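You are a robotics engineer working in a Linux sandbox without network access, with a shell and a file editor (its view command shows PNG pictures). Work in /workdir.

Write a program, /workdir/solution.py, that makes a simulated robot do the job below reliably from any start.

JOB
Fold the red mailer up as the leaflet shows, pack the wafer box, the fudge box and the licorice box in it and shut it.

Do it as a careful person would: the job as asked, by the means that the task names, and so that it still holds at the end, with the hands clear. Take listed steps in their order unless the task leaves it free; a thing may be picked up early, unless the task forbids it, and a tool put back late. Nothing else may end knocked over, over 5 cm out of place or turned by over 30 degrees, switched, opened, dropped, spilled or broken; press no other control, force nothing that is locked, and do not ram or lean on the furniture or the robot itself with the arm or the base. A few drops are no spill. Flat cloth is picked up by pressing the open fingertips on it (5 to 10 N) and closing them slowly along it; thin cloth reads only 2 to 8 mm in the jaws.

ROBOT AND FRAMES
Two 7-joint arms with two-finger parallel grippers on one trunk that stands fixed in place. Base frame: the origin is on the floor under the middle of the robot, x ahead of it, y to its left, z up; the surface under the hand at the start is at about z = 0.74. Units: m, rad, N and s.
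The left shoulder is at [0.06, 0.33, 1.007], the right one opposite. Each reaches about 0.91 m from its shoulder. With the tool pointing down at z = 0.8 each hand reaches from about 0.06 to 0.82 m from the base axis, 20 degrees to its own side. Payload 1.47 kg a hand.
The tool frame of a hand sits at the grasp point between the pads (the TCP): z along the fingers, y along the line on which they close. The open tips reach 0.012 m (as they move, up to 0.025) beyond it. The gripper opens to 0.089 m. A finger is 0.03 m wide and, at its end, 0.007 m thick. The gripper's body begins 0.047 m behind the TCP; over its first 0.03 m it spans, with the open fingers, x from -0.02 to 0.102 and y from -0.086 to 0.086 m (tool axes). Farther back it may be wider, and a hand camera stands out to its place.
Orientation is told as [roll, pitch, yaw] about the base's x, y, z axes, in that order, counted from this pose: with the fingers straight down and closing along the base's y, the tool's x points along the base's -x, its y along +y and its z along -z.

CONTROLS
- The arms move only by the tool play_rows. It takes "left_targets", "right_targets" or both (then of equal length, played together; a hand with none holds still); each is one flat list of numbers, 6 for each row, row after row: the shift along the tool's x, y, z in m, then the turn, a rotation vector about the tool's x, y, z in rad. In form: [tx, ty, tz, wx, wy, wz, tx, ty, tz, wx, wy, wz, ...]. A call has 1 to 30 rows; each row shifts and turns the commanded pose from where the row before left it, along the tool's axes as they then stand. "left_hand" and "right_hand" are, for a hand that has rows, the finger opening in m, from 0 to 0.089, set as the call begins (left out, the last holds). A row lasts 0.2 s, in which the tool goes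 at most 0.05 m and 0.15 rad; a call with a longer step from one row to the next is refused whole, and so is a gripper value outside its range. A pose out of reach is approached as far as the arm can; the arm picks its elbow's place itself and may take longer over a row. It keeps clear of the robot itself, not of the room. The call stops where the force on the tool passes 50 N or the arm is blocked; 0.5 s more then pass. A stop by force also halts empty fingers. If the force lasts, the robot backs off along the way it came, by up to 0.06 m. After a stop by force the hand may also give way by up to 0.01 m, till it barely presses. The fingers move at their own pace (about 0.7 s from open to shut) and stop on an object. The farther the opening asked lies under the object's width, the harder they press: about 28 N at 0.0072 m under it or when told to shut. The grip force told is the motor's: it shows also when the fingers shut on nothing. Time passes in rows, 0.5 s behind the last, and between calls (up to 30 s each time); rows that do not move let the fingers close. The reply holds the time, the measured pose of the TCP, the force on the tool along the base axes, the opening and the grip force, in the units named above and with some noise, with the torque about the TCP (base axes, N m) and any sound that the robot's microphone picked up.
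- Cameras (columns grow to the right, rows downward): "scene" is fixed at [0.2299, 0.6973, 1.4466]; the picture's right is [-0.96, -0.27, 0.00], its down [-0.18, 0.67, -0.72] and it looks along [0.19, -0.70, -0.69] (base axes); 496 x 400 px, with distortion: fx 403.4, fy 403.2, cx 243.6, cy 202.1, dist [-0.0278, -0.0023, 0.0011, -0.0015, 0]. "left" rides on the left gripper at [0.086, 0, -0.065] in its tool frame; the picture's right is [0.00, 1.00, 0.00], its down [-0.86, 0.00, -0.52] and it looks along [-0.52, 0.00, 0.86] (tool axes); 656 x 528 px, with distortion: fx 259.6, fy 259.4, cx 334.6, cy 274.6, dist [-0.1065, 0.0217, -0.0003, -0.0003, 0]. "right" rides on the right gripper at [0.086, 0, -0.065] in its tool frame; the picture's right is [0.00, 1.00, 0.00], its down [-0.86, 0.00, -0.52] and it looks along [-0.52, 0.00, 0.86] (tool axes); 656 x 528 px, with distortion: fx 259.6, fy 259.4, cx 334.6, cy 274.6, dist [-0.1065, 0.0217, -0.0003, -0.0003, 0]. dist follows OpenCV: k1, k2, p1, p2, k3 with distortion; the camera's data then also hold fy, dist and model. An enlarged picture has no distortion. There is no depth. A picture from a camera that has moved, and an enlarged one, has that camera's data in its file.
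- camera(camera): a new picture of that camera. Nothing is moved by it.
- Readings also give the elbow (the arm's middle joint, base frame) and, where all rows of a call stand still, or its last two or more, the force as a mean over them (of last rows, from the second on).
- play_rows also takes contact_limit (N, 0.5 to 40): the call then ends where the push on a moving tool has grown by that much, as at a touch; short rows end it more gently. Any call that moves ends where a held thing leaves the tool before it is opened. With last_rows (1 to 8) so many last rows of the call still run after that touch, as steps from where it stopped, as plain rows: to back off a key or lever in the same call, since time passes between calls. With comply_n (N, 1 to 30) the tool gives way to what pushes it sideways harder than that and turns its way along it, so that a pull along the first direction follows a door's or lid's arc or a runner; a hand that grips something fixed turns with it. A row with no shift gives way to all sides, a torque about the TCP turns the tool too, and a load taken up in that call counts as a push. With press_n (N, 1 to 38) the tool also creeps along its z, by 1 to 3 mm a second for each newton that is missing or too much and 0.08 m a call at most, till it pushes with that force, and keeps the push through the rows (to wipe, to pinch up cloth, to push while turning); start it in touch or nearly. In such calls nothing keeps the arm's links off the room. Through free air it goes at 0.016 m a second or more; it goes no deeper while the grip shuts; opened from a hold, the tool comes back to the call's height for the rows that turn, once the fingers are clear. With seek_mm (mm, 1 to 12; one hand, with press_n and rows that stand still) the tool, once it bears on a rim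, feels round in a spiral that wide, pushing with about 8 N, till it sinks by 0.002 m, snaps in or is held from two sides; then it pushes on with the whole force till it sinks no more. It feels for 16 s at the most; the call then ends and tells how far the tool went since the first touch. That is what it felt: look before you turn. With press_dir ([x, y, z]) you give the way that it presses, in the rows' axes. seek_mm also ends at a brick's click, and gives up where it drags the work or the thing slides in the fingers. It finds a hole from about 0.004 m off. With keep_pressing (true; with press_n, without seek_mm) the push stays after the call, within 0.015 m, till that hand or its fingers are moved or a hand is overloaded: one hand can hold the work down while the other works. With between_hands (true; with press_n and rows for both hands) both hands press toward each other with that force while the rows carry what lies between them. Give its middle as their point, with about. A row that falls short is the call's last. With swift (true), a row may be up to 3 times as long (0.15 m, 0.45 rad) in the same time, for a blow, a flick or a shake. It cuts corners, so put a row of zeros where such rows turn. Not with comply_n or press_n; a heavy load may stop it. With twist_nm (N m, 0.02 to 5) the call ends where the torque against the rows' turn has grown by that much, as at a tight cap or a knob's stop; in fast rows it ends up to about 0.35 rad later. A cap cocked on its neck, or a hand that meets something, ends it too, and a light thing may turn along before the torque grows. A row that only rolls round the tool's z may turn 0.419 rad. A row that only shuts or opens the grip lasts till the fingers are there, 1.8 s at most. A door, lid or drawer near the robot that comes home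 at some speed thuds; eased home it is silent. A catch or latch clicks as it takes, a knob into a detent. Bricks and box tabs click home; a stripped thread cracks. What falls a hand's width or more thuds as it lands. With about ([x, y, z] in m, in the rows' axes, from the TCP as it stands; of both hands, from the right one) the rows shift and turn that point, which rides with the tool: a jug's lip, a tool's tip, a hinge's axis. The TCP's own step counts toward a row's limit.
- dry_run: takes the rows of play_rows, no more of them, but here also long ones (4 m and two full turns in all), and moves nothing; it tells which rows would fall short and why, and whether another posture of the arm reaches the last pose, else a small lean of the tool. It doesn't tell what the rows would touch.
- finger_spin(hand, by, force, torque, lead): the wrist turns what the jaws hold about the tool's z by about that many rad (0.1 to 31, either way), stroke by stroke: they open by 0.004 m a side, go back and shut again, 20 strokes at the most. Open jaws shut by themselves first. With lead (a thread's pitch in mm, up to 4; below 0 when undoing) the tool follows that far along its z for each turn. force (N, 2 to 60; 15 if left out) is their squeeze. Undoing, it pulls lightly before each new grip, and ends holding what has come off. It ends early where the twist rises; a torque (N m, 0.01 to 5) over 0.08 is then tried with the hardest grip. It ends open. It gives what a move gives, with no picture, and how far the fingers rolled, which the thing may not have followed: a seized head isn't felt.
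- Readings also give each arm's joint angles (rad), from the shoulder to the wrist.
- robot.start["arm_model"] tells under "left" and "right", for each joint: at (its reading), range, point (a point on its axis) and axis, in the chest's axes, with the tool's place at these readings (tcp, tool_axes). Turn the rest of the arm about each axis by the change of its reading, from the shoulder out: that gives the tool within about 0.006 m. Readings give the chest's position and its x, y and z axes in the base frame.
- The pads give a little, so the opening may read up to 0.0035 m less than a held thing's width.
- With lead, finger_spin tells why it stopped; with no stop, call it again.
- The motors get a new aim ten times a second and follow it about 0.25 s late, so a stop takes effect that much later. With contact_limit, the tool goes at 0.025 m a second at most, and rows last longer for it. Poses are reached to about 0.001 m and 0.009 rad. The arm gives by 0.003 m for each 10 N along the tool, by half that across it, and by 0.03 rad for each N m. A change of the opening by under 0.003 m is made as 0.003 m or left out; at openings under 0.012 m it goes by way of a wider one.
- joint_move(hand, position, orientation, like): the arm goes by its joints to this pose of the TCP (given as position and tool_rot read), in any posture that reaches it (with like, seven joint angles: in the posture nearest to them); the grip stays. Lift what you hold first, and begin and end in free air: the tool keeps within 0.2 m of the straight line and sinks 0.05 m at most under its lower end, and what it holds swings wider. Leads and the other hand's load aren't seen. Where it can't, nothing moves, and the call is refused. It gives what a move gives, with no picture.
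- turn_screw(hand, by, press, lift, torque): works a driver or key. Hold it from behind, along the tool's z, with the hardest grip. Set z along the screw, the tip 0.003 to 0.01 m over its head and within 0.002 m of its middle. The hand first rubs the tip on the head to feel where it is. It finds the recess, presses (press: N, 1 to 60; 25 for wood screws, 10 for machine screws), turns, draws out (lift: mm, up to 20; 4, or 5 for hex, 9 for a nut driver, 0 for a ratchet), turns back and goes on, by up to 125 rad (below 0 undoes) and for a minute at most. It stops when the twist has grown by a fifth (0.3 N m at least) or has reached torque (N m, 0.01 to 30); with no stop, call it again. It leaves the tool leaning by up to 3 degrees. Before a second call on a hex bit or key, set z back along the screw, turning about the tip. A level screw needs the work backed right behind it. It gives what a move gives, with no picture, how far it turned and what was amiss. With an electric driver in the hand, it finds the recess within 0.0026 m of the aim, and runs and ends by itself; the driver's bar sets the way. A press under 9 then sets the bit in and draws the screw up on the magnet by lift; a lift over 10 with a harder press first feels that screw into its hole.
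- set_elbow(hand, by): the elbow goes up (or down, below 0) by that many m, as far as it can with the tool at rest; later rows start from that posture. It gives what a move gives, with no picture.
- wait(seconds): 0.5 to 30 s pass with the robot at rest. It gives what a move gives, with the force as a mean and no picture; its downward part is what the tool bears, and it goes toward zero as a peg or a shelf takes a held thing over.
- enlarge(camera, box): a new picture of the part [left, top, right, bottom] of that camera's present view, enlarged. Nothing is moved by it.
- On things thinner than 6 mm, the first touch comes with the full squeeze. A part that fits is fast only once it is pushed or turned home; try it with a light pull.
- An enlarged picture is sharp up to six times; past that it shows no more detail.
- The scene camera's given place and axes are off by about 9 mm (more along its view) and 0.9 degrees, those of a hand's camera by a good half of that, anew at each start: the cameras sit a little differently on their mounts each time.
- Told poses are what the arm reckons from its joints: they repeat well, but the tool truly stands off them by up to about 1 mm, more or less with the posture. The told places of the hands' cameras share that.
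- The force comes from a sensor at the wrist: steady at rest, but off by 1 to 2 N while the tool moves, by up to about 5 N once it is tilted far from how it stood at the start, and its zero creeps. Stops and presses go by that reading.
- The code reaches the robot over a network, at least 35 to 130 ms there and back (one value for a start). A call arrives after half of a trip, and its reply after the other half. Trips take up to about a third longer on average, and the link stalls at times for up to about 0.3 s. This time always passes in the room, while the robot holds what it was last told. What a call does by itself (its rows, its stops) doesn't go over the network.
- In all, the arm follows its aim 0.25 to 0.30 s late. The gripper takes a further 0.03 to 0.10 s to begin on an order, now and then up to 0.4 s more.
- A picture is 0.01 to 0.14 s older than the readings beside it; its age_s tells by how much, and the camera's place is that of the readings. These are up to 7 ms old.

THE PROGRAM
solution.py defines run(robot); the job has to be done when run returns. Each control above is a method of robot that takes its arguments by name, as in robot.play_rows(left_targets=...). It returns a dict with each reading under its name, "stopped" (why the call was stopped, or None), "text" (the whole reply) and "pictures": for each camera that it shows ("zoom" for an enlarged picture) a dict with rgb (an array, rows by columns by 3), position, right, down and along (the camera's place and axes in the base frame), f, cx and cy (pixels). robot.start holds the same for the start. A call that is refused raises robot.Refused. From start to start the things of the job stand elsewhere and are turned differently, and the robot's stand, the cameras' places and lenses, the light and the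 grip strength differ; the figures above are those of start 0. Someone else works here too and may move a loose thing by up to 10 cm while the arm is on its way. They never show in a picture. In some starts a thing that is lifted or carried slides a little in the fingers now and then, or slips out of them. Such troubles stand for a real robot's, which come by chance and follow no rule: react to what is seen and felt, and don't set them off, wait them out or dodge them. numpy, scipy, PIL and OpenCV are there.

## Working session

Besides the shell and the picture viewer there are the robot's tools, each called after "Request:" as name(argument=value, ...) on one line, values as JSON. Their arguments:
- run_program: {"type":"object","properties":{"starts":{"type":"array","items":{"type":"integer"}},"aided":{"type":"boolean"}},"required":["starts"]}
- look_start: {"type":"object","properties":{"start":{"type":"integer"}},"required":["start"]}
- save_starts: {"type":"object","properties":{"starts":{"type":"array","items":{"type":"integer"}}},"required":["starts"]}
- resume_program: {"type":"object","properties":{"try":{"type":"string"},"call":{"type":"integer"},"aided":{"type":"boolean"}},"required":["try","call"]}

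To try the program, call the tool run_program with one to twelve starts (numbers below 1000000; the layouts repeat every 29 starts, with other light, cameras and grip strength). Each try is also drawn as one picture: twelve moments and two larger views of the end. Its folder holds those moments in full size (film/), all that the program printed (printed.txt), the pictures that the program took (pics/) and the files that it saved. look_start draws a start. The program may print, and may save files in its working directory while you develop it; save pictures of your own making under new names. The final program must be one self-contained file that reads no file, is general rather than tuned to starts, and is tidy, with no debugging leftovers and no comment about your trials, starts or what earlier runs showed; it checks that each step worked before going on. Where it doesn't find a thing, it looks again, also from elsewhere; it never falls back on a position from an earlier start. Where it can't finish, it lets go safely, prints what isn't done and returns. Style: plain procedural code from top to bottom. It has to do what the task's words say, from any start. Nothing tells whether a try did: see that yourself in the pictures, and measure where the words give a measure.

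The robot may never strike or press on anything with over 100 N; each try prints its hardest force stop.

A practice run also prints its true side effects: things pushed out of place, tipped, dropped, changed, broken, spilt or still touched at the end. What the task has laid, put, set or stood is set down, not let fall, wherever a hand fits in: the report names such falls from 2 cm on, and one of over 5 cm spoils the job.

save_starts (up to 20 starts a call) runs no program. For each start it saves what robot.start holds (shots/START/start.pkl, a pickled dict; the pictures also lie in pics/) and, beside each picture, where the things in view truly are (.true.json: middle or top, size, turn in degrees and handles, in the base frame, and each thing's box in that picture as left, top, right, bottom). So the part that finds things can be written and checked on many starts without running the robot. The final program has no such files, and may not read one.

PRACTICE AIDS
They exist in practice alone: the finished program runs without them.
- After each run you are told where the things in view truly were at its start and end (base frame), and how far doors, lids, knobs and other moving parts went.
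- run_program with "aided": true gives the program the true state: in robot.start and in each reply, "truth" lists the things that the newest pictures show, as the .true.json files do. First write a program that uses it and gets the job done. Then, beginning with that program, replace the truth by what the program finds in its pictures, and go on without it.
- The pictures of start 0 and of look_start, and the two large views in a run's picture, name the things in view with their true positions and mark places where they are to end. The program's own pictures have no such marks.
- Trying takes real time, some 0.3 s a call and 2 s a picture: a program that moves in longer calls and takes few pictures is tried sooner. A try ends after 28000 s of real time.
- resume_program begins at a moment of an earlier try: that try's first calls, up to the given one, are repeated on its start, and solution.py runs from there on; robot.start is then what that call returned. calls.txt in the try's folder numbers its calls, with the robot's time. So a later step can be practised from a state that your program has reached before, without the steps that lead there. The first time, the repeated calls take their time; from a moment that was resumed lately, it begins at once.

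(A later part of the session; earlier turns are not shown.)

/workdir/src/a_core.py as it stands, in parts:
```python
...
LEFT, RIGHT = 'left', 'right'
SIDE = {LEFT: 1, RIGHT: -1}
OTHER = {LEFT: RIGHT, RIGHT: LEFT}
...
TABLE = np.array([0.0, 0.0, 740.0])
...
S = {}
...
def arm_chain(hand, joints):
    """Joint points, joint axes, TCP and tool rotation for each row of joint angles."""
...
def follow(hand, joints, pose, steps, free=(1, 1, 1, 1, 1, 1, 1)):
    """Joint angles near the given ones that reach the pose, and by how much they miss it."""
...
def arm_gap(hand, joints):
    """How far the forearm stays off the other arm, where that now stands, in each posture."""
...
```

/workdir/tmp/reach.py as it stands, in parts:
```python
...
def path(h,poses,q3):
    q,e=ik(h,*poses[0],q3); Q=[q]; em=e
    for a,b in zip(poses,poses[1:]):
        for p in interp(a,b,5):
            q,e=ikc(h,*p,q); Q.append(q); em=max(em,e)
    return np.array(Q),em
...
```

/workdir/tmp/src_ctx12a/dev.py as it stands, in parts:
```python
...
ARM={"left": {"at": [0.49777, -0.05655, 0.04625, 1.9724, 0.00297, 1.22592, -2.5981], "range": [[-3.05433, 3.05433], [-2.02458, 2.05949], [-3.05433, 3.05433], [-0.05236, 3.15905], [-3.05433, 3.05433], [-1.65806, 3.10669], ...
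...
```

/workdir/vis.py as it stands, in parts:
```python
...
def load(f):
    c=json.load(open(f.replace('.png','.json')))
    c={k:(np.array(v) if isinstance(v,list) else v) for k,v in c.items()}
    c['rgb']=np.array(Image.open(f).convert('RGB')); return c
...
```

Request:
run_program(starts=[116,162,79], aided=true)

```text
start 116: the program ran to its end; ended at 1254 s after 745 calls; force stops 0; side effects: none; picture: runs/098_start116/film.png
truly, at the start (base frame, m): red mailer middle [0.318, 0.139, 0.741], turned -92.0 degrees; wafer box middle [0.402, -0.331, 0.758], turned 144.0 degrees; red mailer inside top [0.322, 0.139, 0.743], turned -92.0 degrees; fudge box middle [0.445, -0.258, 0.759], turned 149.0 degrees; licorice box middle [0.489, -0.185, 0.758], turned 154.0 degrees; red mailer lid middle [0.482, 0.132, 0.741], turned to -0.0 degrees (shut 90.0, open 0.0); red mailer tuck flap middle [0.56, 0.129, 0.741], turned to -0.0 degrees (shut 90.0, open 0.0); red mailer back wall middle [0.401, 0.135, 0.741], turned to -0.0 degrees (shut 90.0, open 0.0); red mailer right lid wing middle [0.478, 0.027, 0.741], turned to 0.0 degrees (shut 90.0, open 0.0); treat board middle [0.445, -0.258, 0.744], turned 149.0 degrees; red mailer left lid wing middle [0.486, 0.237, 0.741], turned to 0.0 degrees (shut 90.0, open 0.0); red mailer right back ear middle [0.395, 0.023, 0.741], turned to 0.0 degrees (shut 90.0, open 0.0); red mailer left back ear middle [0.404, 0.248, 0.741], turned to 0.0 degrees (shut 90.0, open 0.0); red mailer right outer wall middle [0.313, 0.014, 0.741], turned to -0.0 degrees (shut 90.0, open 0.0); red mailer right wall top middle [0.311, -0.021, 0.741], turned to -0.0 degrees (shut 90.0, open 0.0); red mailer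 left outer wall middle [0.323, 0.264, 0.741], turned to -0.0 degrees (shut 90.0, open 0.0)
truly, at the end (base frame, m): red mailer left wall top middle [0.502, 0.276, 0.804], turned to 92.2 degrees (shut 90.0, open 0.0); red mailer left outer wall middle [0.502, 0.279, 0.773], turned to 89.6 degrees (shut 90.0, open 0.0); treat board middle [0.445, -0.258, 0.744], turned 149.0 degrees; red mailer left lid wing middle [0.503, 0.266, 0.779], turned to 94.7 degrees (shut 90.0, open 0.0); red mailer left inner wall middle [0.502, 0.272, 0.774], turned to 87.1 degrees (shut 90.0, open 0.0); red mailer right wall top middle [0.497, 0.096, 0.805], turned to 89.8 degrees (shut 90.0, open 0.0); red mailer lid middle [0.5, 0.186, 0.802], turned to 91.4 degrees (shut 90.0, open 0.0); red mailer right outer wall middle [0.497, 0.092, 0.773], turned to 89.6 degrees (shut 90.0, open 0.0); red mailer right inner wall middle [0.497, 0.1, 0.774], turned to 89.5 degrees (shut 90.0, open 0.0); red mailer front wall middle [0.448, 0.187, 0.773], turned to 89.3 degrees (shut 90.0, open 0.0); red mailer tuck flap middle [0.451, 0.187, 0.772], turned to 88.1 degrees (shut 90.0, open 0.0); red mailer back wall middle [0.55, 0.184, 0.773], turned to 91.1 degrees (shut 90.0, open 0.0)
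truly, parts that move: red mailer lid turns from 90 (shut) to 0 (open) degrees: -0 at the start, -0.9 to 91.5 on the way, 91.4 at the end; red mailer tuck flap turns from 90 (shut) to 0 (open) degrees: -0 at the start, -0 to 114.3 on the way, 88.1 at the end; red mailer back wall turns from 90 (shut) to 0 (open) degrees: -0 at the start, -0 to 145.6 on the way, 91.1 at the end; red mailer right lid wing turns from 90 (shut) to 0 (open) degrees: 0 at the start, -1.5 to 170.3 on the way, 97.6 at the end; red mailer left lid wing turns from 90 (shut) to 0 (open) degrees: 0 at the start, -3.1 to 165.3 on the way, 94.7 at the end; red mailer right back ear turns from 90 (shut) to 0 (open) degrees: 0 at the start, -21.7 to 167.7 on the way, 89.5 at the end; red mailer left back ear turns from 90 (shut) to 0 (open) degrees: 0 at the start, -21.7 to 172 on the way, 89.4 at the end; red mailer right outer wall turns from 90 (shut) to 0 (open) degrees: -0 at the start, -0 to 90.5 on the way, 89.6 at the end
layout 0 err [-0.2  0.  -0.1] table [195, 702] boxes [1, 2, 3]
  70 front=10/9  90 front=91/88  117 back=0/0  126 back=-0/0  135 back=3/4  157 back=35/34  187 back=87/86  337 li=5/4  357 lo=49/48  380 ri=0/4  389 ri=5/11  409 ro=47/90  [439] heard: click
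  453 ro=90/90  [479] heard: click
  496 lo=91/90  [547] refused it found no way there; nothing moved
  642 rw=102/98  673 tuck=48/46  706 lw=102/95  744 lid=91/91 tuck=89/88744 end: lid=91 tuck=88 back=91 rw=98 lw=95 rbe=90 lbe=89 ro=90 rt=90 lo=90 ri=90 front=89 rfe=89 lfe=89 lt=92 li=87

start 162: the program ran to its end; ended at 948 s after 587 calls; force stops 0; side effects: none; picture: runs/098_start162/film.png
truly, at the start (base frame, m): red mailer middle [0.306, 0.197, 0.741], turned -93.0 degrees; wafer box middle [0.51, -0.07, 0.758], turned -42.0 degrees; red mailer inside top [0.31, 0.197, 0.743], turned -93.0 degrees; fudge box middle [0.459, -0.138, 0.759], turned -37.0 degrees; licorice box middle [0.408, -0.207, 0.758], turned -32.0 degrees; red mailer back wall middle [0.389, 0.193, 0.741], turned to -0.0 degrees (shut 90.0, open 0.0); red mailer lid middle [0.47, 0.188, 0.741], turned to -0.0 degrees (shut 90.0, open 0.0); red mailer left back ear middle [0.393, 0.305, 0.741], turned to 0.0 degrees (shut 90.0, open 0.0); red mailer left lid wing middle [0.476, 0.293, 0.741], turned to 0.0 degrees (shut 90.0, open 0.0); red mailer left outer wall middle [0.313, 0.322, 0.741], turned to -0.0 degrees (shut 90.0, open 0.0); red mailer right back ear middle [0.382, 0.08, 0.741], turned to 0.0 degrees (shut 90.0, open 0.0); red mailer tuck flap middle [0.548, 0.184, 0.741], turned to -0.0 degrees (shut 90.0, open 0.0); red mailer right lid wing middle [0.465, 0.083, 0.741], turned to 0.0 degrees (shut 90.0, open 0.0); red mailer left wall top middle [0.314, 0.357, 0.741], turned to -0.0 degrees (shut 90.0, open 0.0); treat board middle [0.459, -0.138, 0.744], turned -37.0 degrees; red mailer right outer wall middle [0.3, 0.072, 0.741], turned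 to -0.0 degrees (shut 90.0, open 0.0)
truly, at the end (base frame, m): red mailer middle [0.471, 0.284, 0.741], turned -104.0 degrees; wafer box middle [0.51, -0.07, 0.758], turned -42.0 degrees; red mailer inside top [0.475, 0.283, 0.743], turned -104.0 degrees; fudge box middle [0.459, -0.138, 0.759], turned -37.0 degrees; licorice box middle [0.408, -0.207, 0.758], turned -32.0 degrees; red mailer left inner wall middle [0.508, 0.425, 0.822], turned to 35.3 degrees (shut 90.0, open 0.0); red mailer tuck flap middle [0.541, 0.266, 0.931], turned to 1.1 degrees (shut 90.0, open 0.0); red mailer left lid wing middle [0.559, 0.369, 0.854], turned to -1.0 degrees (shut 90.0, open 0.0); red mailer left wall top middle [0.506, 0.419, 0.789], turned to 1.3 degrees (shut 90.0, open 0.0); red mailer lid middle [0.533, 0.268, 0.854], turned to -0.7 degrees (shut 90.0, open 0.0); red mailer left front ear middle [0.463, 0.376, 0.773], turned to 95.4 degrees (shut 90.0, open 0.0); red mailer left outer wall middle [0.5, 0.395, 0.764], turned to 45.9 degrees (shut 90.0, open 0.0); red mailer left back ear middle [0.524, 0.361, 0.774], turned to 94.8 degrees (shut 90.0, open 0.0); treat board middle [0.459, -0.138, 0.744], turned -37.0 degrees; red mailer front wall middle [0.419, 0.297, 0.773], turned to 86.3 degrees (shut 90.0, open 0.0); red mailer back wall middle [0.524, 0.27, 0.773], turned to 84.3 degrees (shut 90.0, open 0.0)
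truly, parts that move: red mailer back wall turns from 90 (shut) to 0 (open) degrees: -0 at the start, -0 to 146.5 on the way, 84.3 at the end; red mailer lid turns from 90 (shut) to 0 (open) degrees: -0 at the start, -0.9 to 12.1 on the way, -0.7 at the end; red mailer left back ear turns from 90 (shut) to 0 (open) degrees: 0 at the start, -24.3 to 165.9 on the way, 94.8 at the end; red mailer left lid wing turns from 90 (shut) to 0 (open) degrees: 0 at the start, -1.1 to 12.1 on the way, -1 at the end; red mailer left outer wall turns from 90 (shut) to 0 (open) degrees: -0 at the start, -0 to 89.5 on the way, 45.9 at the end; red mailer right back ear turns from 90 (shut) to 0 (open) degrees: 0 at the start, -24.3 to 172 on the way, 98.2 at the end; red mailer tuck flap turns from 90 (shut) to 0 (open) degrees: -0 at the start, -0.3 to 2 on the way, 1.1 at the end; red mailer right lid wing turns from 90 (shut) to 0 (open) degrees: 0 at the start, -0.4 to 0 on the way, -0.4 at the end
2] boxes [2, 1, 1]
  85 front=11/10  105 front=90/88  132 back=3/3  154 back=34/34  192 back=88/87  331 li=6/5  351 lo=48/47  374 ri=2/1  383 ri=2/2  392 ri=3/3  401 ri=5/4  [409] the right forearm leant on something, up to 47 N
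  [409] stopped in row 18 (right hand): the arm was blocked (forearm on something outside); the commanded pose is now the measured one
Trying again: the holding hand gave way.
  [410] the right forearm leant on something, up to 26 N
  [410] stopped in row 2 (right hand): the arm was blocked; the commanded pose is now the measured one
Trying again: the right hand did not get where it was sent (stopped in row 2 (right hand): the arm was blocked; the commanded pose is now the measured one).
  [411] the right forearm leant on something, up to 22 N
  [411] stopped in row 2 (right hand): the arm was blocked; the commanded pose is now the measured one
Trying again: the right hand did not get where it was sent (stopped in row 2 (right hand): the arm was blocked; the commanded pose is now the measured one).
  [415] the right forearm leant on something, up to 21 N
  [415] stopped in row 4 (right hand): the arm was blocked (hand on something outside); the commanded pose is now the measured one
Trying again: the right hand did not get where it was sent (stopped in row 4 (right hand): the arm was blocked (hand on something outside); the commanded pose is now the measured one).
  [416] the right forearm leant on something, up to 16 N
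  [416] stopped in row 3 (right hand): the arm was blocked (hand on something outside); the commanded pose is now the measured one
Trying again: the right hand did not get where it was sent (stopped in row 3 (right hand): the arm was blocked (hand on something outside); the commanded pose is now the measured one).
  [417] the right forearm leant on something, up to 51 N
  [417] stopped in row 3 (right hand): the arm was blocked (forearm on something outside); the commanded pose is now the measured one
  [418] the right forearm leant on something, up to 15 N
  427 ro=-0/2  455 ro=46/90  [465] refused it found no way there; nothing moved
Trying again: the right arm found no way to its next place.
  485 ro=46/90Trying again: the right arm found no way to its next place.
  515 ro=46/90Trying again: the right arm found no way to its next place.
  545 ro=46/90Trying again: the right arm found no way to its next place.
  575 ro=46/90FAILED RuntimeError('four tries were not enough') ['j:1403', 'job:1399', 'carry_out:1275']

start 79: the program ran to its end; ended at 453 s after 251 calls; force stops 0; side effects: none; picture: runs/098_start79/film.png
truly, at the start (base frame, m): red mailer middle [0.356, 0.216, 0.741], turned -83.0 degrees; wafer box middle [0.407, -0.263, 0.758], turned 130.0 degrees; red mailer inside top [0.36, 0.217, 0.743], turned -83.0 degrees; fudge box middle [0.467, -0.202, 0.759], turned 135.0 degrees; licorice box middle [0.527, -0.142, 0.758], turned 140.0 degrees; red mailer right back ear middle [0.45, 0.114, 0.741], turned to 0.0 degrees (shut 90.0, open 0.0); red mailer back wall middle [0.438, 0.226, 0.741], turned to -0.0 degrees (shut 90.0, open 0.0); red mailer right outer wall middle [0.37, 0.092, 0.741], turned to -0.0 degrees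 (shut 90.0, open 0.0); red mailer right lid wing middle [0.531, 0.13, 0.741], turned to 0.0 degrees (shut 90.0, open 0.0); red mailer right wall top middle [0.374, 0.057, 0.741], turned to -0.0 degrees (shut 90.0, open 0.0); red mailer lid middle [0.519, 0.235, 0.741], turned to -0.0 degrees (shut 90.0, open 0.0); red mailer right inner wall middle [0.378, 0.024, 0.741], turned to -0.0 degrees (shut 90.0, open 0.0); red mailer right front ear middle [0.288, 0.095, 0.741], turned to -0.0 degrees (shut 90.0, open 0.0); red mailer front wall middle [0.274, 0.207, 0.741], turned to 0.0 degrees (shut 90.0, open 0.0); treat board middle [0.467, -0.202, 0.744], turned 135.0 degrees; red mailer tuck flap middle [0.596, 0.244, 0.741], turned to -0.0 degrees (shut 90.0, open 0.0)
truly, at the end (base frame, m): red mailer middle [0.463, 0.189, 0.741], turned -99.0 degrees; wafer box middle [0.407, -0.263, 0.758], turned 130.0 degrees; red mailer inside top [0.467, 0.188, 0.743], turned -99.0 degrees; fudge box middle [0.467, -0.202, 0.759], turned 135.0 degrees; licorice box middle [0.527, -0.142, 0.758], turned 140.0 degrees; red mailer right front ear middle [0.42, 0.106, 0.773], turned to 94.4 degrees (shut 90.0, open 0.0); red mailer right outer wall middle [0.444, 0.065, 0.742], turned to 0.0 degrees (shut 90.0, open 0.0); red mailer right wall top middle [0.439, 0.031, 0.742], turned to -0.1 degrees (shut 90.0, open 0.0); red mailer right back ear middle [0.481, 0.098, 0.773], turned to 98.6 degrees (shut 90.0, open 0.0); red mailer right inner wall middle [0.434, -0.003, 0.742], turned to 0.1 degrees (shut 90.0, open 0.0); red mailer right lid wing middle [0.508, 0.075, 0.854], turned to -1.1 degrees (shut 90.0, open 0.0); red mailer front wall middle [0.411, 0.197, 0.773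], turned to 87.1 degrees (shut 90.0, open 0.0); red mailer lid middle [0.524, 0.179, 0.854], turned to -0.9 degrees (shut 90.0, open 0.0); red mailer back wall middle [0.517, 0.181, 0.773], turned to 85.3 degrees (shut 90.0, open 0.0); red mailer tuck flap middle [0.531, 0.178, 0.931], turned to 1.2 degrees (shut 90.0, open 0.0); red mailer left front ear middle [0.421, 0.308, 0.771], turned to -17.4 degrees (shut 90.0, open 0.0)
truly, parts that move: red mailer right back ear turns from 90 (shut) to 0 (open) degrees: 0 at the start, -21.3 to 172 on the way, 98.6 at the end; red mailer back wall turns from 90 (shut) to 0 (open) degrees: -0 at the start, -0 to 145.4 on the way, 85.3 at the end; red mailer right outer wall turns from 90 (shut) to 0 (open) degrees: -0 at the start, -0 to 0.4 on the way, 0 at the end; red mailer right lid wing turns from 90 (shut) to 0 (open) degrees: 0 at the start, -3.7 to 0 on the way, -1.1 at the end; red mailer right wall top turns from 90 (shut) to 0 (open) degrees: -0 at the start, -0.3 to -0 on the way, -0.1 at the end; red mailer lid turns from 90 (shut) to 0 (open) degrees: -0 at the start, -2 to 12.7 on the way, -0.9 at the end; red mailer right inner wall turns from 90 (shut) to 0 (open) degrees: -0 at the start, -0.4 to 0.1 on the way, 0.1 at the end; red mailer right front ear turns from 90 (shut) to 0 (open) degrees: -0 at the start, -34.4 to 164.3 on the way, 94.4 at the end
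layout 21 err [ 0.  -0.2  0.1] table [246, 723] boxes [1, 0, 4]
  70 front=9/9  90 front=90/88  117 back=-0/0  126 back=4/4  148 back=35/34  186 back=87/86  [243] the right forearm leant on something, up to 25 N
  [243] stopped in row 10 (right hand): the arm was blocked (forearm on something outside); the commanded pose is now the measured one
Trying again: the holding hand gave way.
  [244] the right forearm leant on something, up to 40 N
  [244] stopped in row 2 (right hand): the arm was blocked; the commanded pose is now the measured one
Trying again: the right hand did not get where it was sent (stopped in row 2 (right hand): the arm was blocked; the commanded pose is now the measured one).
  [245] the right forearm leant on something, up to 39 N
  [245] stopped in row 2 (right hand): the arm was blocked; the commanded pose is now the measured one
Trying again: the right hand did not get where it was sent (stopped in row 2 (right hand): the arm was blocked; the commanded pose is now the measured one).
  [246] the right forearm leant on something, up to 6 N
  [247] the right forearm leant on something, up to 8 N
  [248] the right forearm leant on something, up to 6 N
  [249] the right forearm leant on something, up to 37 N
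  [249] stopped in row 2 (right hand): the arm was blocked; the commanded pose is now the measured one
Trying again: the right hand did not get where it was sent (stopped in row 2 (right hand): the arm was blocked; the commanded pose is now the measured one).
  [250] the right forearm leant on something, up to 39 N
  [250] stopped in row 3 (right hand): the arm was blocked; the commanded pose is now the measured one
Trying again: the right hand did not get where it was sent (stopped in row 3 (right hand): the arm was blocked; the commanded pose is now the measured one).
  [251] the right forearm leant on something, up to 30 N
  [251] stopped in row 3 (right hand): the arm was blocked; the commanded pose is now the measured one
Trying again: the right hand did not get where it was sent (stopped in row 3 (right hand): the arm was blocked; the commanded pose is now the measured one).
FAILED RuntimeError('the hands could not be parked') ['j:1403', 'job:1399', 'carry_out:1271', 'clear_hands:1259']
```

```bash
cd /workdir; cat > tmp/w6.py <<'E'
import sys,pickle,glob,numpy as np
sys.path.insert(0,'/workdir')
from off import *
np.set_printoptions(precision=2,suppress=True,linewidth=220)
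S['arm_model']=ARM; S['chest']=np.array([0,0,1007.])-TABLE
run,st=sys.argv[1].split(':'); L=pickle.load(open('/workdir/runs/%s_start%s/log.pkl'%(run,st),'rb')); H=sys.argv[4] if len(sys.argv)>4 else RIGHT
for i in range(int(sys.argv[2])-1,min(int(sys.argv[3]),len(L))):
    n,k,r,p,tag=L[i]
    if H+'_joint angles' not in r or not(H+'_targets' in k or k.get('hand')==H): continue
    J=np.array([r[H+'_joint angles']]); P,A,tcp,R=arm_chain(H,J); S['reading']=r
    print(i+1,n[:5],len(k.get(H+'_targets',[]))//6,'tcp',tcp[0].round(0),'z',R[0][:,2],'elb',P[0,3].round(0),'wr',P[0,4].round(0),'b %.0f a %.0f'%(P[0,3,1]-125*abs(A[0,3,1])-45,arm_gap(H,J)[0]),J[0],'STOP' if r['stopped'] and 'contact_limit' not in k else '')
E
python tmp/w6.py 098:79 196 251; python tmp/w6.py 098:162 362 420
```

```text
214 play_ 1 tcp [ 440. -140.  307.] z [-0.    0.26 -0.97] elb [  15. -238.  547.] wr [ 364. -202.  546.] b -401 a 446 [-0.71 -0.44  0.87  2.09  0.61  1.36  1.54] 
215 joint 0 tcp [552. -19. 307.] z [ 0.12  0.82 -0.56] elb [ 120. -274.  553.] wr [ 451. -200.  461.] b -439 a 396 [ 1.35  0.15 -1.1   1.99  1.29  1.05 -2.  ] 
218 play_ 10 tcp [553. -19.  63.] z [ 0.12  0.82 -0.56] elb [ 202. -163.  468.] wr [ 474. -183.  246.] b -311 a 283 [ 1.04  0.7  -0.81  2.06  1.85  1.21 -2.55] 
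219 play_ 2 tcp [559.  22.  39.] z [ 0.13  0.82 -0.56] elb [ 207. -141.  444.] wr [ 479. -142.  221.] b -283 a 241 [ 1.06  0.8  -0.75  1.97  1.95  1.18 -2.53] 
220 play_ 14 tcp [492.  72.  35.] z [ 0.13  0.87 -0.47] elb [ 179. -137.  460.] wr [ 419. -108.  205.] b -274 a 219 [ 1.16  0.72 -0.68  2.12  2.13  1.16 -2.67] 
221 play_ 2 tcp [486.  83.  35.] z [ 0.13  0.87 -0.47] elb [ 175. -135.  460.] wr [412. -97. 204.] b -271 a 212 [ 1.18  0.72 -0.66  2.11  2.16  1.13 -2.66] 
222 play_ 2 tcp [492.  88.  35.] z [ 0.14  0.87 -0.47] elb [ 176. -133.  458.] wr [416. -92. 204.] b -268 a 207 [ 1.18  0.73 -0.66  2.09  2.16  1.12 -2.65] 
223 play_ 2 tcp [496.  89.  35.] z [ 0.14  0.87 -0.47] elb [ 178. -132.  455.] wr [420. -91. 204.] b -268 a 205 [ 1.17  0.74 -0.66  2.07  2.16  1.12 -2.65] 
224 play_ 2 tcp [498.  90.  36.] z [ 0.13  0.87 -0.47] elb [ 180. -132.  454.] wr [423. -91. 204.] b -268 a 204 [ 1.16  0.74 -0.66  2.06  2.15  1.13 -2.63] 
226 play_ 17 tcp [468. -44.  98.] z [ 0.12  0.82 -0.56] elb [ 144. -219.  530.] wr [ 395. -206.  284.] b -377 a 335 [ 1.23  0.36 -0.92  2.39  1.76  1.06 -2.62] 
227 play_ 9 tcp [567. -59. 307.] z [ 0.12  0.82 -0.56] elb [ 129. -276.  551.] wr [ 467. -237.  464.] b -443 a 421 [ 1.22  0.17 -1.07  1.97  1.26  1.14 -2.04] 
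228 joint 0 tcp [ 615. -121.  349.] z [ 0.43  0.54 -0.73] elb [ 107. -322.  561.] wr [ 441. -232.  504.] b -488 a 446 [ 0.93 -0.02 -0.67  1.97  0.7   0.67 -1.43] 
229 joint 0 tcp [ 632. -128.  419.] z [ 0.76  0.29 -0.58] elb [  75. -324.  564.] wr [ 401. -208.  501.] b -487 a 436 [ 0.33 -0.12  0.02  2.1   0.11  0.22 -0.82] 
230 joint 0 tcp [603. -80. 489.] z [ 0.9   0.35 -0.24] elb [  48. -301.  563.] wr [ 373. -197.  478.] b -463 a 421 [-0.18 -0.21  0.53  2.22 -0.25 -0.24 -0.41] 
231 joint 0 tcp [541. -36. 422.] z [ 0.74  0.63 -0.24] elb [  61. -276.  560.] wr [ 389. -244.  438.] b -442 a 428 [-0.73 -0.23  0.9   2.3  -1.   -0.68  0.35] 
232 joint 0 tcp [319.  15. 306.] z [ 0.13  0.82 -0.56] elb [  31. -256.  554.] wr [ 352. -216.  416.] b -418 a 405 [-0.65 -0.34  0.92  2.42 -1.66 -1.1   1.12] 
235 play_ 10 tcp [320.  15.  64.] z [ 0.12  0.82 -0.56] elb [ 276. -350.  471.] wr [ 251. -220.  146.] b -506 a 373 [-0.24  0.67  0.65  2.76 -0.78 -0.76 -0.48] 
236 play_ 2 tcp [325.  59.  39.] z [ 0.12  0.82 -0.56] elb [ 300. -313.  443.] wr [ 251. -174.  124.] b -462 a 329 [-0.06  0.79  0.63  2.64 -0.61 -0.79 -0.56] 
237 play_ 14 tcp [403.  87.  36.] z [ 0.13  0.87 -0.47] elb [ 331. -343.  390.] wr [ 333. -155.   93.] b -492 a 297 [-0.17  1.    0.67  2.35 -0.84 -0.65 -0.48] 
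238 play_ 2 tcp [412.  95.  36.] z [ 0.13  0.87 -0.47] elb [ 333. -341.  386.] wr [ 342. -147.   93.] b -488 a 288 [-0.16  1.02  0.68  2.31 -0.85 -0.62 -0.47] 
239 play_ 2 tcp [408. 101.  36.] z [ 0.13  0.87 -0.47] elb [ 333. -334.  387.] wr [ 338. -141.   93.] b -481 a 284 [-0.14  1.02  0.68  2.31 -0.82 -0.63 -0.47] 
240 play_ 2 tcp [405. 103.  36.] z [ 0.13  0.87 -0.47] elb [ 332. -330.  388.] wr [ 334. -138.   94.] b -477 a 282 [-0.12  1.01  0.68  2.31 -0.8  -0.64 -0.48] 
241 play_ 2 tcp [401. 104.  36.] z [ 0.13  0.87 -0.47] elb [ 331. -327.  390.] wr [ 330. -137.   94.] b -474 a 281 [-0.11  1.    0.67  2.32 -0.79 -0.65 -0.49] 
243 play_ 17 tcp [398.  45.  48.] z [ 0.11  0.84 -0.53] elb [ 310. -374.  422.] wr [ 334. -195.  121.] b -525 a 334 [-0.3   0.88  0.69  2.45 -0.94 -0.57 -0.41] STOP
244 play_ 10 tcp [394.  49.  53.] z [ 0.1   0.84 -0.53] elb [ 309. -374.  424.] wr [ 334. -192.  125.] b -525 a 333 [-0.31  0.88  0.71  2.46 -0.95 -0.56 -0.39] STOP
245 play_ 10 tcp [390.  51.  58.] z [ 0.1   0.84 -0.53] elb [ 307. -374.  427.] wr [ 333. -191.  128.] b -525 a 332 [-0.32  0.87  0.72  2.46 -0.95 -0.56 -0.39] STOP
249 play_ 10 tcp [387.  53.  63.] z [ 0.09  0.85 -0.52] elb [ 305. -374.  430.] wr [ 332. -189.  133.] b -525 a 546 [-0.32  0.85  0.74  2.47 -0.95 -0.55 -0.37] STOP
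250 play_ 10 tcp [383.  58.  78.] z [ 0.09  0.85 -0.52] elb [ 299. -374.  440.] wr [ 331. -185.  145.] b -523 a 537 [-0.33  0.82  0.77  2.48 -0.96 -0.55 -0.35] STOP
251 play_ 9 tcp [378.  65.  96.] z [ 0.08  0.86 -0.51] elb [ 292. -377.  448.] wr [ 331. -181.  159.] b -524 a 528 [-0.36  0.79  0.82  2.49 -0.98 -0.53 -0.3 ] STOP
362 joint 0 tcp [410.   7. 310.] z [-0.01 -0.04 -1.  ] elb [ 107. -284.  557.] wr [358. -38. 559.] b -418 a 394 [ 0.75  0.05  0.03  1.74 -0.02  1.38 -0.58] 
365 play_ 10 tcp [411.   7.  65.] z [-0.   -0.03 -1.  ] elb [ 163. -236.  530.] wr [359. -40. 314.] b -370 a 288 [ 0.73  0.31  0.05  2.15 -0.05  0.71 -0.54] 
366 play_ 3 tcp [411.   6.  34.] z [-0.   -0.03 -1.  ] elb [ 176. -224.  520.] wr [360. -41. 283.] b -359 a 275 [ 0.73  0.38  0.04  2.15 -0.07  0.63 -0.53] 
367 play_ 7 tcp [410.   6.  24.] z [-0.   -0.03 -1.  ] elb [ 180. -220.  516.] wr [359. -42. 273.] b -355 a 272 [ 0.73  0.4   0.04  2.16 -0.07  0.61 -0.53] 
368 play_ 1 tcp [410.   6.  24.] z [-0.   -0.03 -1.  ] elb [ 180. -220.  516.] wr [359. -42. 273.] b -355 a 272 [ 0.73  0.4   0.04  2.16 -0.07  0.61 -0.53] 
369 play_ 16 tcp [411.  11.  25.] z [-0.   -0.03 -1.  ] elb [ 181. -218.  515.] wr [361. -37. 273.] b -353 a 268 [ 0.73  0.41  0.05  2.14 -0.07  0.62 -0.52] 
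370 play_ 2 tcp [411.  12.  25.] z [-0.01 -0.04 -1.  ] elb [ 182. -218.  514.] wr [362. -36. 274.] b -352 a 266 [ 0.73  0.41  0.05  2.13 -0.07  0.63 -0.53] 
371 play_ 29 tcp [415.  21.  56.] z [-0.02 -0.05 -1.  ] elb [ 175. -223.  520.] wr [369. -23. 307.] b -357 a 269 [ 0.73  0.38  0.06  2.07 -0.07  0.75 -0.52] 
372 play_ 3 tcp [408.  -7.  90.] z [-0.02 -0.04 -1.  ] elb [ 150. -251.  540.] wr [358. -51. 340.] b -387 a 309 [ 0.69  0.24  0.07  2.16 -0.04  0.78 -0.57] 
375 play_ 3 tcp [412.   8.  34.] z [-0.01 -0.03 -1.  ] elb [ 179. -225.  519.] wr [362. -40. 283.] b -360 a 274 [ 0.7   0.39  0.07  2.15 -0.07  0.64 -0.54] 
376 play_ 7 tcp [411.   7.  24.] z [-0.01 -0.03 -1.  ] elb [ 183. -221.  515.] wr [362. -40. 273.] b -356 a 271 [ 0.7   0.41  0.07  2.15 -0.08  0.62 -0.53] 
377 play_ 1 tcp [411.   6.  25.] z [-0.01 -0.03 -1.  ] elb [ 182. -222.  516.] wr [362. -42. 274.] b -357 a 273 [ 0.7   0.4   0.07  2.15 -0.08  0.62 -0.54] 
378 play_ 17 tcp [413.  13.  25.] z [-0.   -0.03 -1.  ] elb [ 184. -219.  514.] wr [363. -36. 274.] b -354 a 267 [ 0.71  0.41  0.07  2.13 -0.08  0.62 -0.53] 
379 play_ 2 tcp [412.  12.  24.] z [-0.   -0.03 -1.  ] elb [ 184. -219.  514.] wr [362. -37. 273.] b -354 a 268 [ 0.71  0.41  0.07  2.14 -0.08  0.62 -0.53] 
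380 play_ 29 tcp [415.  21.  56.] z [-0.02 -0.05 -1.  ] elb [ 176. -225.  520.] wr [369. -24. 306.] b -358 a 269 [ 0.71  0.38  0.08  2.07 -0.07  0.74 -0.52] 
381 play_ 3 tcp [409.  -7.  90.] z [-0.01 -0.03 -1.  ] elb [ 150. -253.  540.] wr [357. -53. 338.] b -389 a 310 [ 0.67  0.23  0.08  2.17 -0.06  0.77 -0.56] 
384 play_ 3 tcp [411.   6.  32.] z [-0.01 -0.04 -1.  ] elb [ 180. -226.  519.] wr [362. -41. 282.] b -361 a 275 [ 0.68  0.39  0.09  2.15 -0.08  0.64 -0.54] 
385 play_ 7 tcp [409.   7.  24.] z [-0.01 -0.04 -1.  ] elb [ 184. -223.  515.] wr [362. -41. 273.] b -358 a 271 [ 0.69  0.41  0.09  2.15 -0.09  0.62 -0.53] 
386 play_ 1 tcp [411.   6.  25.] z [-0.01 -0.03 -1.  ] elb [ 184. -223.  516.] wr [363. -42. 274.] b -359 a 272 [ 0.69  0.41  0.08  2.15 -0.09  0.62 -0.53] 
387 play_ 16 tcp [413.  13.  25.] z [-0.01 -0.03 -1.  ] elb [ 186. -220.  513.] wr [364. -35. 274.] b -355 a 267 [ 0.69  0.42  0.09  2.13 -0.09  0.63 -0.52] 
388 play_ 2 tcp [414.  13.  25.] z [-0.   -0.04 -1.  ] elb [ 186. -219.  513.] wr [364. -35. 274.] b -354 a 266 [ 0.7   0.42  0.08  2.12 -0.1   0.63 -0.51] 
389 play_ 29 tcp [416.  21.  56.] z [-0.01 -0.06 -1.  ] elb [ 178. -224.  519.] wr [370. -22. 306.] b -357 a 267 [ 0.7   0.38  0.09  2.06 -0.09  0.75 -0.5 ] 
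390 play_ 3 tcp [409.  -6.  90.] z [-0.   -0.04 -1.  ] elb [ 151. -252.  540.] wr [357. -51. 339.] b -388 a 309 [ 0.66  0.24  0.1   2.17 -0.07  0.77 -0.55] 
393 play_ 3 tcp [413.   6.  32.] z [-0.01 -0.03 -1.  ] elb [ 183. -227.  518.] wr [365. -42. 281.] b -362 a 275 [ 0.67  0.39  0.1   2.14 -0.09  0.64 -0.54] 
394 play_ 7 tcp [413.   6.  25.] z [-0.01 -0.03 -1.  ] elb [ 186. -224.  515.] wr [365. -42. 274.] b -359 a 272 [ 0.67  0.41  0.1   2.14 -0.09  0.62 -0.53] 
395 play_ 1 tcp [414.   6.  25.] z [-0.01 -0.03 -1.  ] elb [ 186. -224.  515.] wr [366. -42. 274.] b -360 a 273 [ 0.67  0.41  0.1   2.14 -0.09  0.62 -0.53] 
396 play_ 16 tcp [415.  13.  25.] z [-0.01 -0.03 -1.  ] elb [ 188. -221.  513.] wr [367. -36. 274.] b -356 a 267 [ 0.68  0.42  0.1   2.12 -0.1   0.63 -0.53] 
397 play_ 2 tcp [415.  13.  25.] z [-0.   -0.04 -1.  ] elb [ 187. -220.  513.] wr [366. -35. 274.] b -355 a 267 [ 0.68  0.42  0.09  2.12 -0.1   0.63 -0.52] 
398 play_ 29 tcp [418.  21.  54.] z [-0.01 -0.05 -1.  ] elb [ 179. -225.  519.] wr [370. -24. 303.] b -359 a 268 [ 0.69  0.39  0.1   2.07 -0.1   0.73 -0.5 ] 
399 play_ 3 tcp [410.  -7.  90.] z [-0.   -0.03 -1.  ] elb [ 152. -254.  540.] wr [358. -53. 339.] b -390 a 311 [ 0.64  0.24  0.11  2.17 -0.07  0.77 -0.56] 
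402 play_ 3 tcp [416.   7.  33.] z [-0.01 -0.04 -1.  ] elb [ 184. -227.  517.] wr [368. -40. 282.] b -362 a 274 [ 0.66  0.4   0.11  2.13 -0.1   0.65 -0.53] 
403 play_ 7 tcp [415.   7.  25.] z [-0.01 -0.04 -1.  ] elb [ 188. -224.  514.] wr [367. -40. 274.] b -360 a 271 [ 0.66  0.42  0.11  2.13 -0.11  0.63 -0.53] 
404 play_ 1 tcp [415.   7.  25.] z [-0.   -0.03 -1.  ] elb [ 187. -225.  515.] wr [365. -42. 274.] b -360 a 273 [ 0.66  0.41  0.11  2.14 -0.11  0.62 -0.52] 
405 play_ 16 tcp [415.  13.  25.] z [-0.   -0.03 -1.  ] elb [ 188. -222.  513.] wr [366. -36. 274.] b -357 a 268 [ 0.67  0.42  0.11  2.12 -0.12  0.63 -0.51] 
406 play_ 2 tcp [417.  13.  24.] z [-0.01 -0.03 -1.  ] elb [ 189. -223.  513.] wr [368. -38. 273.] b -358 a 268 [ 0.66  0.42  0.11  2.12 -0.1   0.62 -0.52] 
407 play_ 30 tcp [419.  23.  54.] z [-0.02 -0.04 -1.  ] elb [ 182. -226.  518.] wr [373. -24. 304.] b -360 a 267 [ 0.67  0.39  0.12  2.06 -0.1   0.74 -0.51] 
408 play_ 2 tcp [421.  30.  59.] z [-0.01 -0.04 -1.  ] elb [ 182. -225.  518.] wr [374. -18. 309.] b -358 a 265 [ 0.67  0.39  0.13  2.04 -0.1   0.75 -0.5 ] 
409 play_ 18 tcp [412.  43.  45.] z [ 0.15  0.71 -0.69] elb [ 300. -395.  430.] wr [ 301. -119.  213.] b -513 a 354 [-0.46  0.92  1.2   2.5   0.45 -0.35 -1.53] STOP
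410 play_ 10 tcp [411.  43.  53.] z [ 0.15  0.71 -0.69] elb [ 295. -395.  438.] wr [ 299. -119.  221.] b -512 a 356 [-0.47  0.89  1.22  2.51  0.46 -0.34 -1.51] STOP
411 play_ 10 tcp [410.  45.  66.] z [ 0.15  0.71 -0.69] elb [ 287. -395.  449.] wr [ 299. -119.  232.] b -512 a 359 [-0.49  0.84  1.25  2.52  0.47 -0.31 -1.49] STOP
415 play_ 10 tcp [410.  46.  98.] z [ 0.15  0.71 -0.69] elb [ 261. -395.  477.] wr [ 299. -121.  261.] b -512 a 439 [-0.56  0.73  1.34  2.53  0.51 -0.23 -1.43] STOP
416 play_ 9 tcp [409.  48. 103.] z [ 0.14  0.71 -0.69] elb [ 257. -394.  480.] wr [ 298. -120.  265.] b -512 a 436 [-0.56  0.72  1.35  2.53  0.51 -0.22 -1.42] STOP
417 play_ 14 tcp [403.  62. 107.] z [ 0.13  0.71 -0.69] elb [ 259. -385.  481.] wr [ 296. -109.  267.] b -501 a 426 [-0.52  0.71  1.34  2.51  0.51 -0.22 -1.41] 
418 play_ 9 tcp [502.  42. 310.] z [ 0.13  0.71 -0.69] elb [ 152. -378.  546.] wr [ 397. -142.  458.] b -515 a 423 [-1.    0.33  1.68  2.1   0.46  0.53 -1.16] 
419 joint 0 tcp [537.   5. 314.] z [ 0.18  0.62 -0.76] elb [ 133. -342.  555.] wr [ 420. -154.  481.] b -492 a 429 [-0.95  0.17  1.49  2.    0.51  0.68 -0.63] 
420 joint 0 tcp [540. -32. 308.] z [ 0.18  0.51 -0.84] elb [ 111. -313.  560.] wr [ 423. -163.  497.] b -471 a 428 [-0.92  0.02  1.36  1.97  0.52  0.82 -0.07] 
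```

```bash
cd /workdir && cat > tmp/k1.py <<'E'
import sys,pickle,glob,numpy as np
sys.path.insert(0,'/workdir')
from off import *
S['arm_model']=ARM; S['chest']=np.array([0,0,1007.])-TABLE
M=[]
for d in sorted(glob.glob('/workdir/runs/09[014578]_start*')):
    try: L=pickle.load(open(d+'/log.pkl','rb'))
    except Exception: continue
    last=None
    for i,(n,k,r,p,tag) in enumerate(L):
        if n=='play_rows' and last is not None and not r['stopped'] and 'press_n' not in k and 'contact_limit' not in k:
            h='left' if 'left_targets' in k else 'right'
            rows=np.reshape(k[h+'_targets'],(-1,6)); a=np.array(last[h+'_joint angles']); b=np.array(r[h+'_joint angles'])
            if np.abs(a-b).max()>0.15: M.append((d[-12:],i+1,h,a,rows,b,np.array(last[OTHER[h]+'_joint angles'])))
        if 'left_joint angles' in r: last=r
pickle.dump(M,open('/workdir/tmp/moves.pkl','wb')); print(len(M))
E
python tmp/k1.py; cat > tmp/k2.py <<'E'
import sys,pickle,glob,numpy as np
sys.path.insert(0,'/workdir')
from off import *
np.set_printoptions(precision=2,suppress=True,linewidth=220)
S['arm_model']=ARM; S['chest']=np.array([0,0,1007.])-TABLE
M=pickle.load(open('/workdir/tmp/moves.pkl','rb'))
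def prep(h):
    m=[x for x in M if x[2]==h]; A=np.array([x[3] for x in m]); B=np.array([x[5] for x in m]); N=np.array([len(x[4]) for x in m])
    rows=np.zeros((len(m),30,6))
    for i,x in enumerate(m): rows[i,:len(x[4])]=x[4]
    _,_,p,R=arm_chain(h,A); P=[];RR=[]
    for k in range(30):
        p=p+np.einsum('nij,nj->ni',R,rows[:,k,:3]*1000); R=R@Rotation.from_rotvec(rows[:,k,3:]).as_matrix(); P.append(p); RR.append(R)
    return m,A,B,N,P,RR
if __name__=='__main__':
  for h in SIDE:
    m,A,B,N,P,RR=prep(h); q=A.copy()
    for k in range(30):
        s=N>k; q[s]=follow(h,q[s],(P[k][s],RR[k][s]),4)[0]
    e=np.linalg.norm(arm_chain(h,q)[0][:,3]-arm_chain(h,B)[0][:,3],axis=1)
    print(h,len(m),np.percentile(e,[50,75,90,95,99,100]))
    for i in np.argsort(-e)[:60:4]: print('  ',m[i][:2],N[i],'%.0f'%e[i],A[i],B[i],q[i])
E
python tmp/k2.py
```

```text
2977
left 1495 [ 1.47  3.19  6.02  7.98 18.9  70.95]
   ('/090_start38', 36) 2 71 [-0.03 -0.77 -0.02  3.16 -0.02  0.75 -1.08] [ 0.35 -0.53 -0.66  3.16 -0.68  0.52 -0.68] [-0.03 -0.49 -0.02  3.19 -0.03  0.43 -1.08]
   ('/094_start49', 450) 6 28 [ 0.8  -0.93 -0.88  2.57 -1.    0.65  0.47] [ 0.92 -0.5  -1.35  2.63 -1.74  0.07  1.08] [ 0.88 -0.41 -1.32  2.62 -1.74 -0.    1.12]
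   ('/095_start51', 465) 3 22 [ 1.86 -0.76 -1.85  2.56 -2.2   0.64  1.74] [ 1.43 -0.62 -1.43  2.73 -2.03  0.51  1.66] [ 1.37 -0.56 -1.35  2.72 -1.89  0.47  1.59]
   ('/091_start40', 487) 3 21 [ 1.83 -0.79 -1.83  2.57 -2.19  0.68  1.72] [ 1.44 -0.67 -1.45  2.74 -2.04  0.58  1.67] [ 1.37 -0.62 -1.35  2.73 -1.87  0.54  1.57]
   ('/090_start38', 463) 3 17 [ 1.83 -0.83 -1.81  2.58 -2.21  0.73  1.73] [ 1.47 -0.72 -1.47  2.74 -2.03  0.63  1.64] [ 1.4  -0.69 -1.36  2.74 -1.91  0.61  1.58]
   ('098_start116', 199) 10 15 [ 1.83 -1.   -1.84  2.19 -1.2   1.07 -0.88] [ 1.59 -0.79 -1.21  1.89 -0.73  1.58 -1.07] [ 1.65 -0.76 -1.25  1.82 -0.71  1.62 -1.09]
   ('098_start162', 480) 10 13 [-2.02 -0.57  1.98  2.38  1.1   0.79  2.16] [-1.37 -0.58  1.01  2.08  0.66  1.45  2.48] [-1.38 -0.54  1.02  2.03  0.63  1.46  2.51]
   ('097_start116', 206) 10 12 [ 1.79 -0.98 -1.83  2.25 -1.19  1.05 -0.87] [ 1.52 -0.78 -1.16  1.94 -0.7   1.59 -1.07] [ 1.58 -0.77 -1.19  1.88 -0.69  1.62 -1.08]
   ('/090_start31', 464) 6 11 [ 0.84 -0.95 -0.88  2.56 -1.13  0.74  0.67] [ 0.96 -0.68 -1.33  2.65 -1.8   0.33  1.18] [ 0.95 -0.64 -1.32  2.65 -1.79  0.3   1.19]
   ('/090_start39', 450) 3 11 [ 1.76 -0.98 -1.75  2.63 -2.2   0.88  1.67] [ 1.46 -0.92 -1.45  2.8  -2.03  0.83  1.6 ] [ 1.43 -0.9  -1.36  2.79 -1.9   0.84  1.54]
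   ('/095_start54', 101) 5 10 [ 0.07  0.42  0.07  2.2   0.93  0.8  -0.59] [ 0.08  0.17  0.03  2.19  0.75  1.03 -0.32] [ 0.08  0.13  0.03  2.18  0.77  1.03 -0.34]
   ('097_start116', 493) 6 10 [ 0.81 -0.96 -0.88  2.57 -1.08  0.71  0.57] [ 0.92 -0.64 -1.34  2.66 -1.76  0.24  1.09] [ 0.91 -0.61 -1.33  2.66 -1.76  0.22  1.11]
   ('/091_start32', 97) 5 9 [ 0.07  0.4   0.06  2.23  0.91  0.82 -0.63] [ 0.08  0.14  0.02  2.21  0.74  1.05 -0.36] [ 0.07  0.11  0.02  2.21  0.75  1.06 -0.38]
   ('/090_start39', 98) 5 9 [ 0.07  0.47  0.05  2.12  0.89  0.83 -0.58] [ 0.09  0.22  0.02  2.11  0.73  1.05 -0.33] [ 0.08  0.19  0.01  2.11  0.75  1.05 -0.34]
   ('/090_start38', 439) 6 9 [ 0.84 -0.97 -0.88  2.57 -1.1   0.72  0.61] [ 0.95 -0.67 -1.33  2.66 -1.77  0.29  1.11] [ 0.95 -0.64 -1.33  2.66 -1.77  0.26  1.12]
right 1482 [  1.76   3.3    5.89   7.89  15.27 196.86]
   ('/094_start50', 642) 5 197 [ 1.48  0.35 -1.26  2.38  1.74  1.27 -2.38] [ 2.12  0.43 -2.02  2.29  1.58  1.4  -2.01] [ 1.42 -0.35 -1.02  2.32  1.12  0.74 -1.89]
   ('/094_start50', 245) 10 33 [-1.04 -0.59  1.19  2.39 -1.53 -1.4   1.11] [-1.9  -0.81  2.37  2.6  -0.91 -1.45  0.29] [-1.79 -0.9   2.27  2.58 -0.89 -1.53  0.37]
   ('/094_start48', 428) 3 22 [-1.68 -0.73  2.44  2.01 -0.51  0.1   1.44] [-1.47 -0.57  2.3   2.14 -0.57  0.21  1.49] [-1.5  -0.5   2.33  2.13 -0.56  0.25  1.44]
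   ('/094_start50', 438) 3 17 [-1.44 -0.76  2.33  2.04 -0.28  0.3   1.49] [-1.2  -0.62  2.17  2.12 -0.32  0.42  1.52] [-1.23 -0.56  2.19  2.1  -0.34  0.46  1.51]
   ('/090_start38', 511) 4 15 [-1.48 -0.42  2.05  2.4   0.21  0.79 -0.93] [-0.8  -0.21  1.33  2.31 -0.02  1.1  -0.81] [-0.73 -0.17  1.27  2.31 -0.08  1.1  -0.76]
   ('/091_start43', 436) 3 14 [-1.49 -0.76  2.31  2.13 -0.09  0.06  1.11] [-1.2  -0.62  2.08  2.26 -0.11  0.14  1.12] [-1.2  -0.58  2.07  2.24 -0.15  0.21  1.13]
   ('/095_start57', 260) 10 13 [ 1.02  0.23 -0.92  2.05 -1.92 -1.34  0.99] [ 0.71  0.81 -0.58  2.25 -1.47 -1.36  0.24] [ 0.76  0.84 -0.64  2.26 -1.44 -1.4   0.25]
   ('/091_start43', 528) 9 12 [ 0.71  0.01 -0.09  2.37 -0.33  0.52 -2.32] [ 0.88  0.56  0.16  1.58 -0.46  0.86 -1.93] [ 0.97  0.56  0.04  1.58 -0.37  0.84 -1.98]
   ('/090_start41', 406) 6 11 [-0.28 -0.31  0.9   2.26 -0.38  0.5   0.94] [-1.11 -0.32  1.7   2.4  -0.84  0.15  1.47] [-1.13 -0.29  1.72  2.38 -0.91  0.18  1.52]
   ('/090_start41', 548) 8 11 [ 0.49 -0.    0.09  2.46  0.39  0.27  1.72] [ 0.94  0.43 -0.05  1.89 -0.02  0.38  2.41] [ 0.85  0.43  0.04  1.9  -0.1   0.38  2.46]
   ('/094_start44', 216) 10 11 [-0.79 -0.74  0.87  2.44  1.48  1.65 -1.97] [-1.51 -0.59  1.89  2.56  1.84  1.4  -2.59] [-1.52 -0.55  1.91  2.56  1.83  1.36 -2.59]
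   ('/095_start55', 411) 3 11 [ 1.11  0.88 -0.08  1.49  2.2  -0.63 -1.36] [ 1.17  0.72 -0.06  1.63  2.2  -0.69 -1.33] [ 1.15  0.69 -0.04  1.59  2.25 -0.74 -1.41]
   ('/095_start53', 221) 8 10 [ 0.63  0.82 -0.63  1.94 -1.54 -1.38  0.57] [ 0.45  0.8  -0.6   1.11 -1.75 -1.55  1.33] [ 0.5   0.83 -0.71  1.12 -1.67 -1.6   1.31]
   ('/095_start55', 487) 11 9 [ 0.66  0.09 -0.05  2.27 -0.33  0.55 -2.31] [ 0.89  0.7   0.12  1.44 -0.43  0.85 -1.95] [ 0.95  0.7   0.03  1.45 -0.37  0.84 -1.99]
   ('/090_start38', 481) 4 9 [-1.76 -0.56  1.94  2.37  1.24  0.86  1.03] [-1.31 -0.45  1.4   2.34  0.93  1.02  1.28] [-1.31 -0.42  1.4   2.34  0.91  1.    1.29]
```

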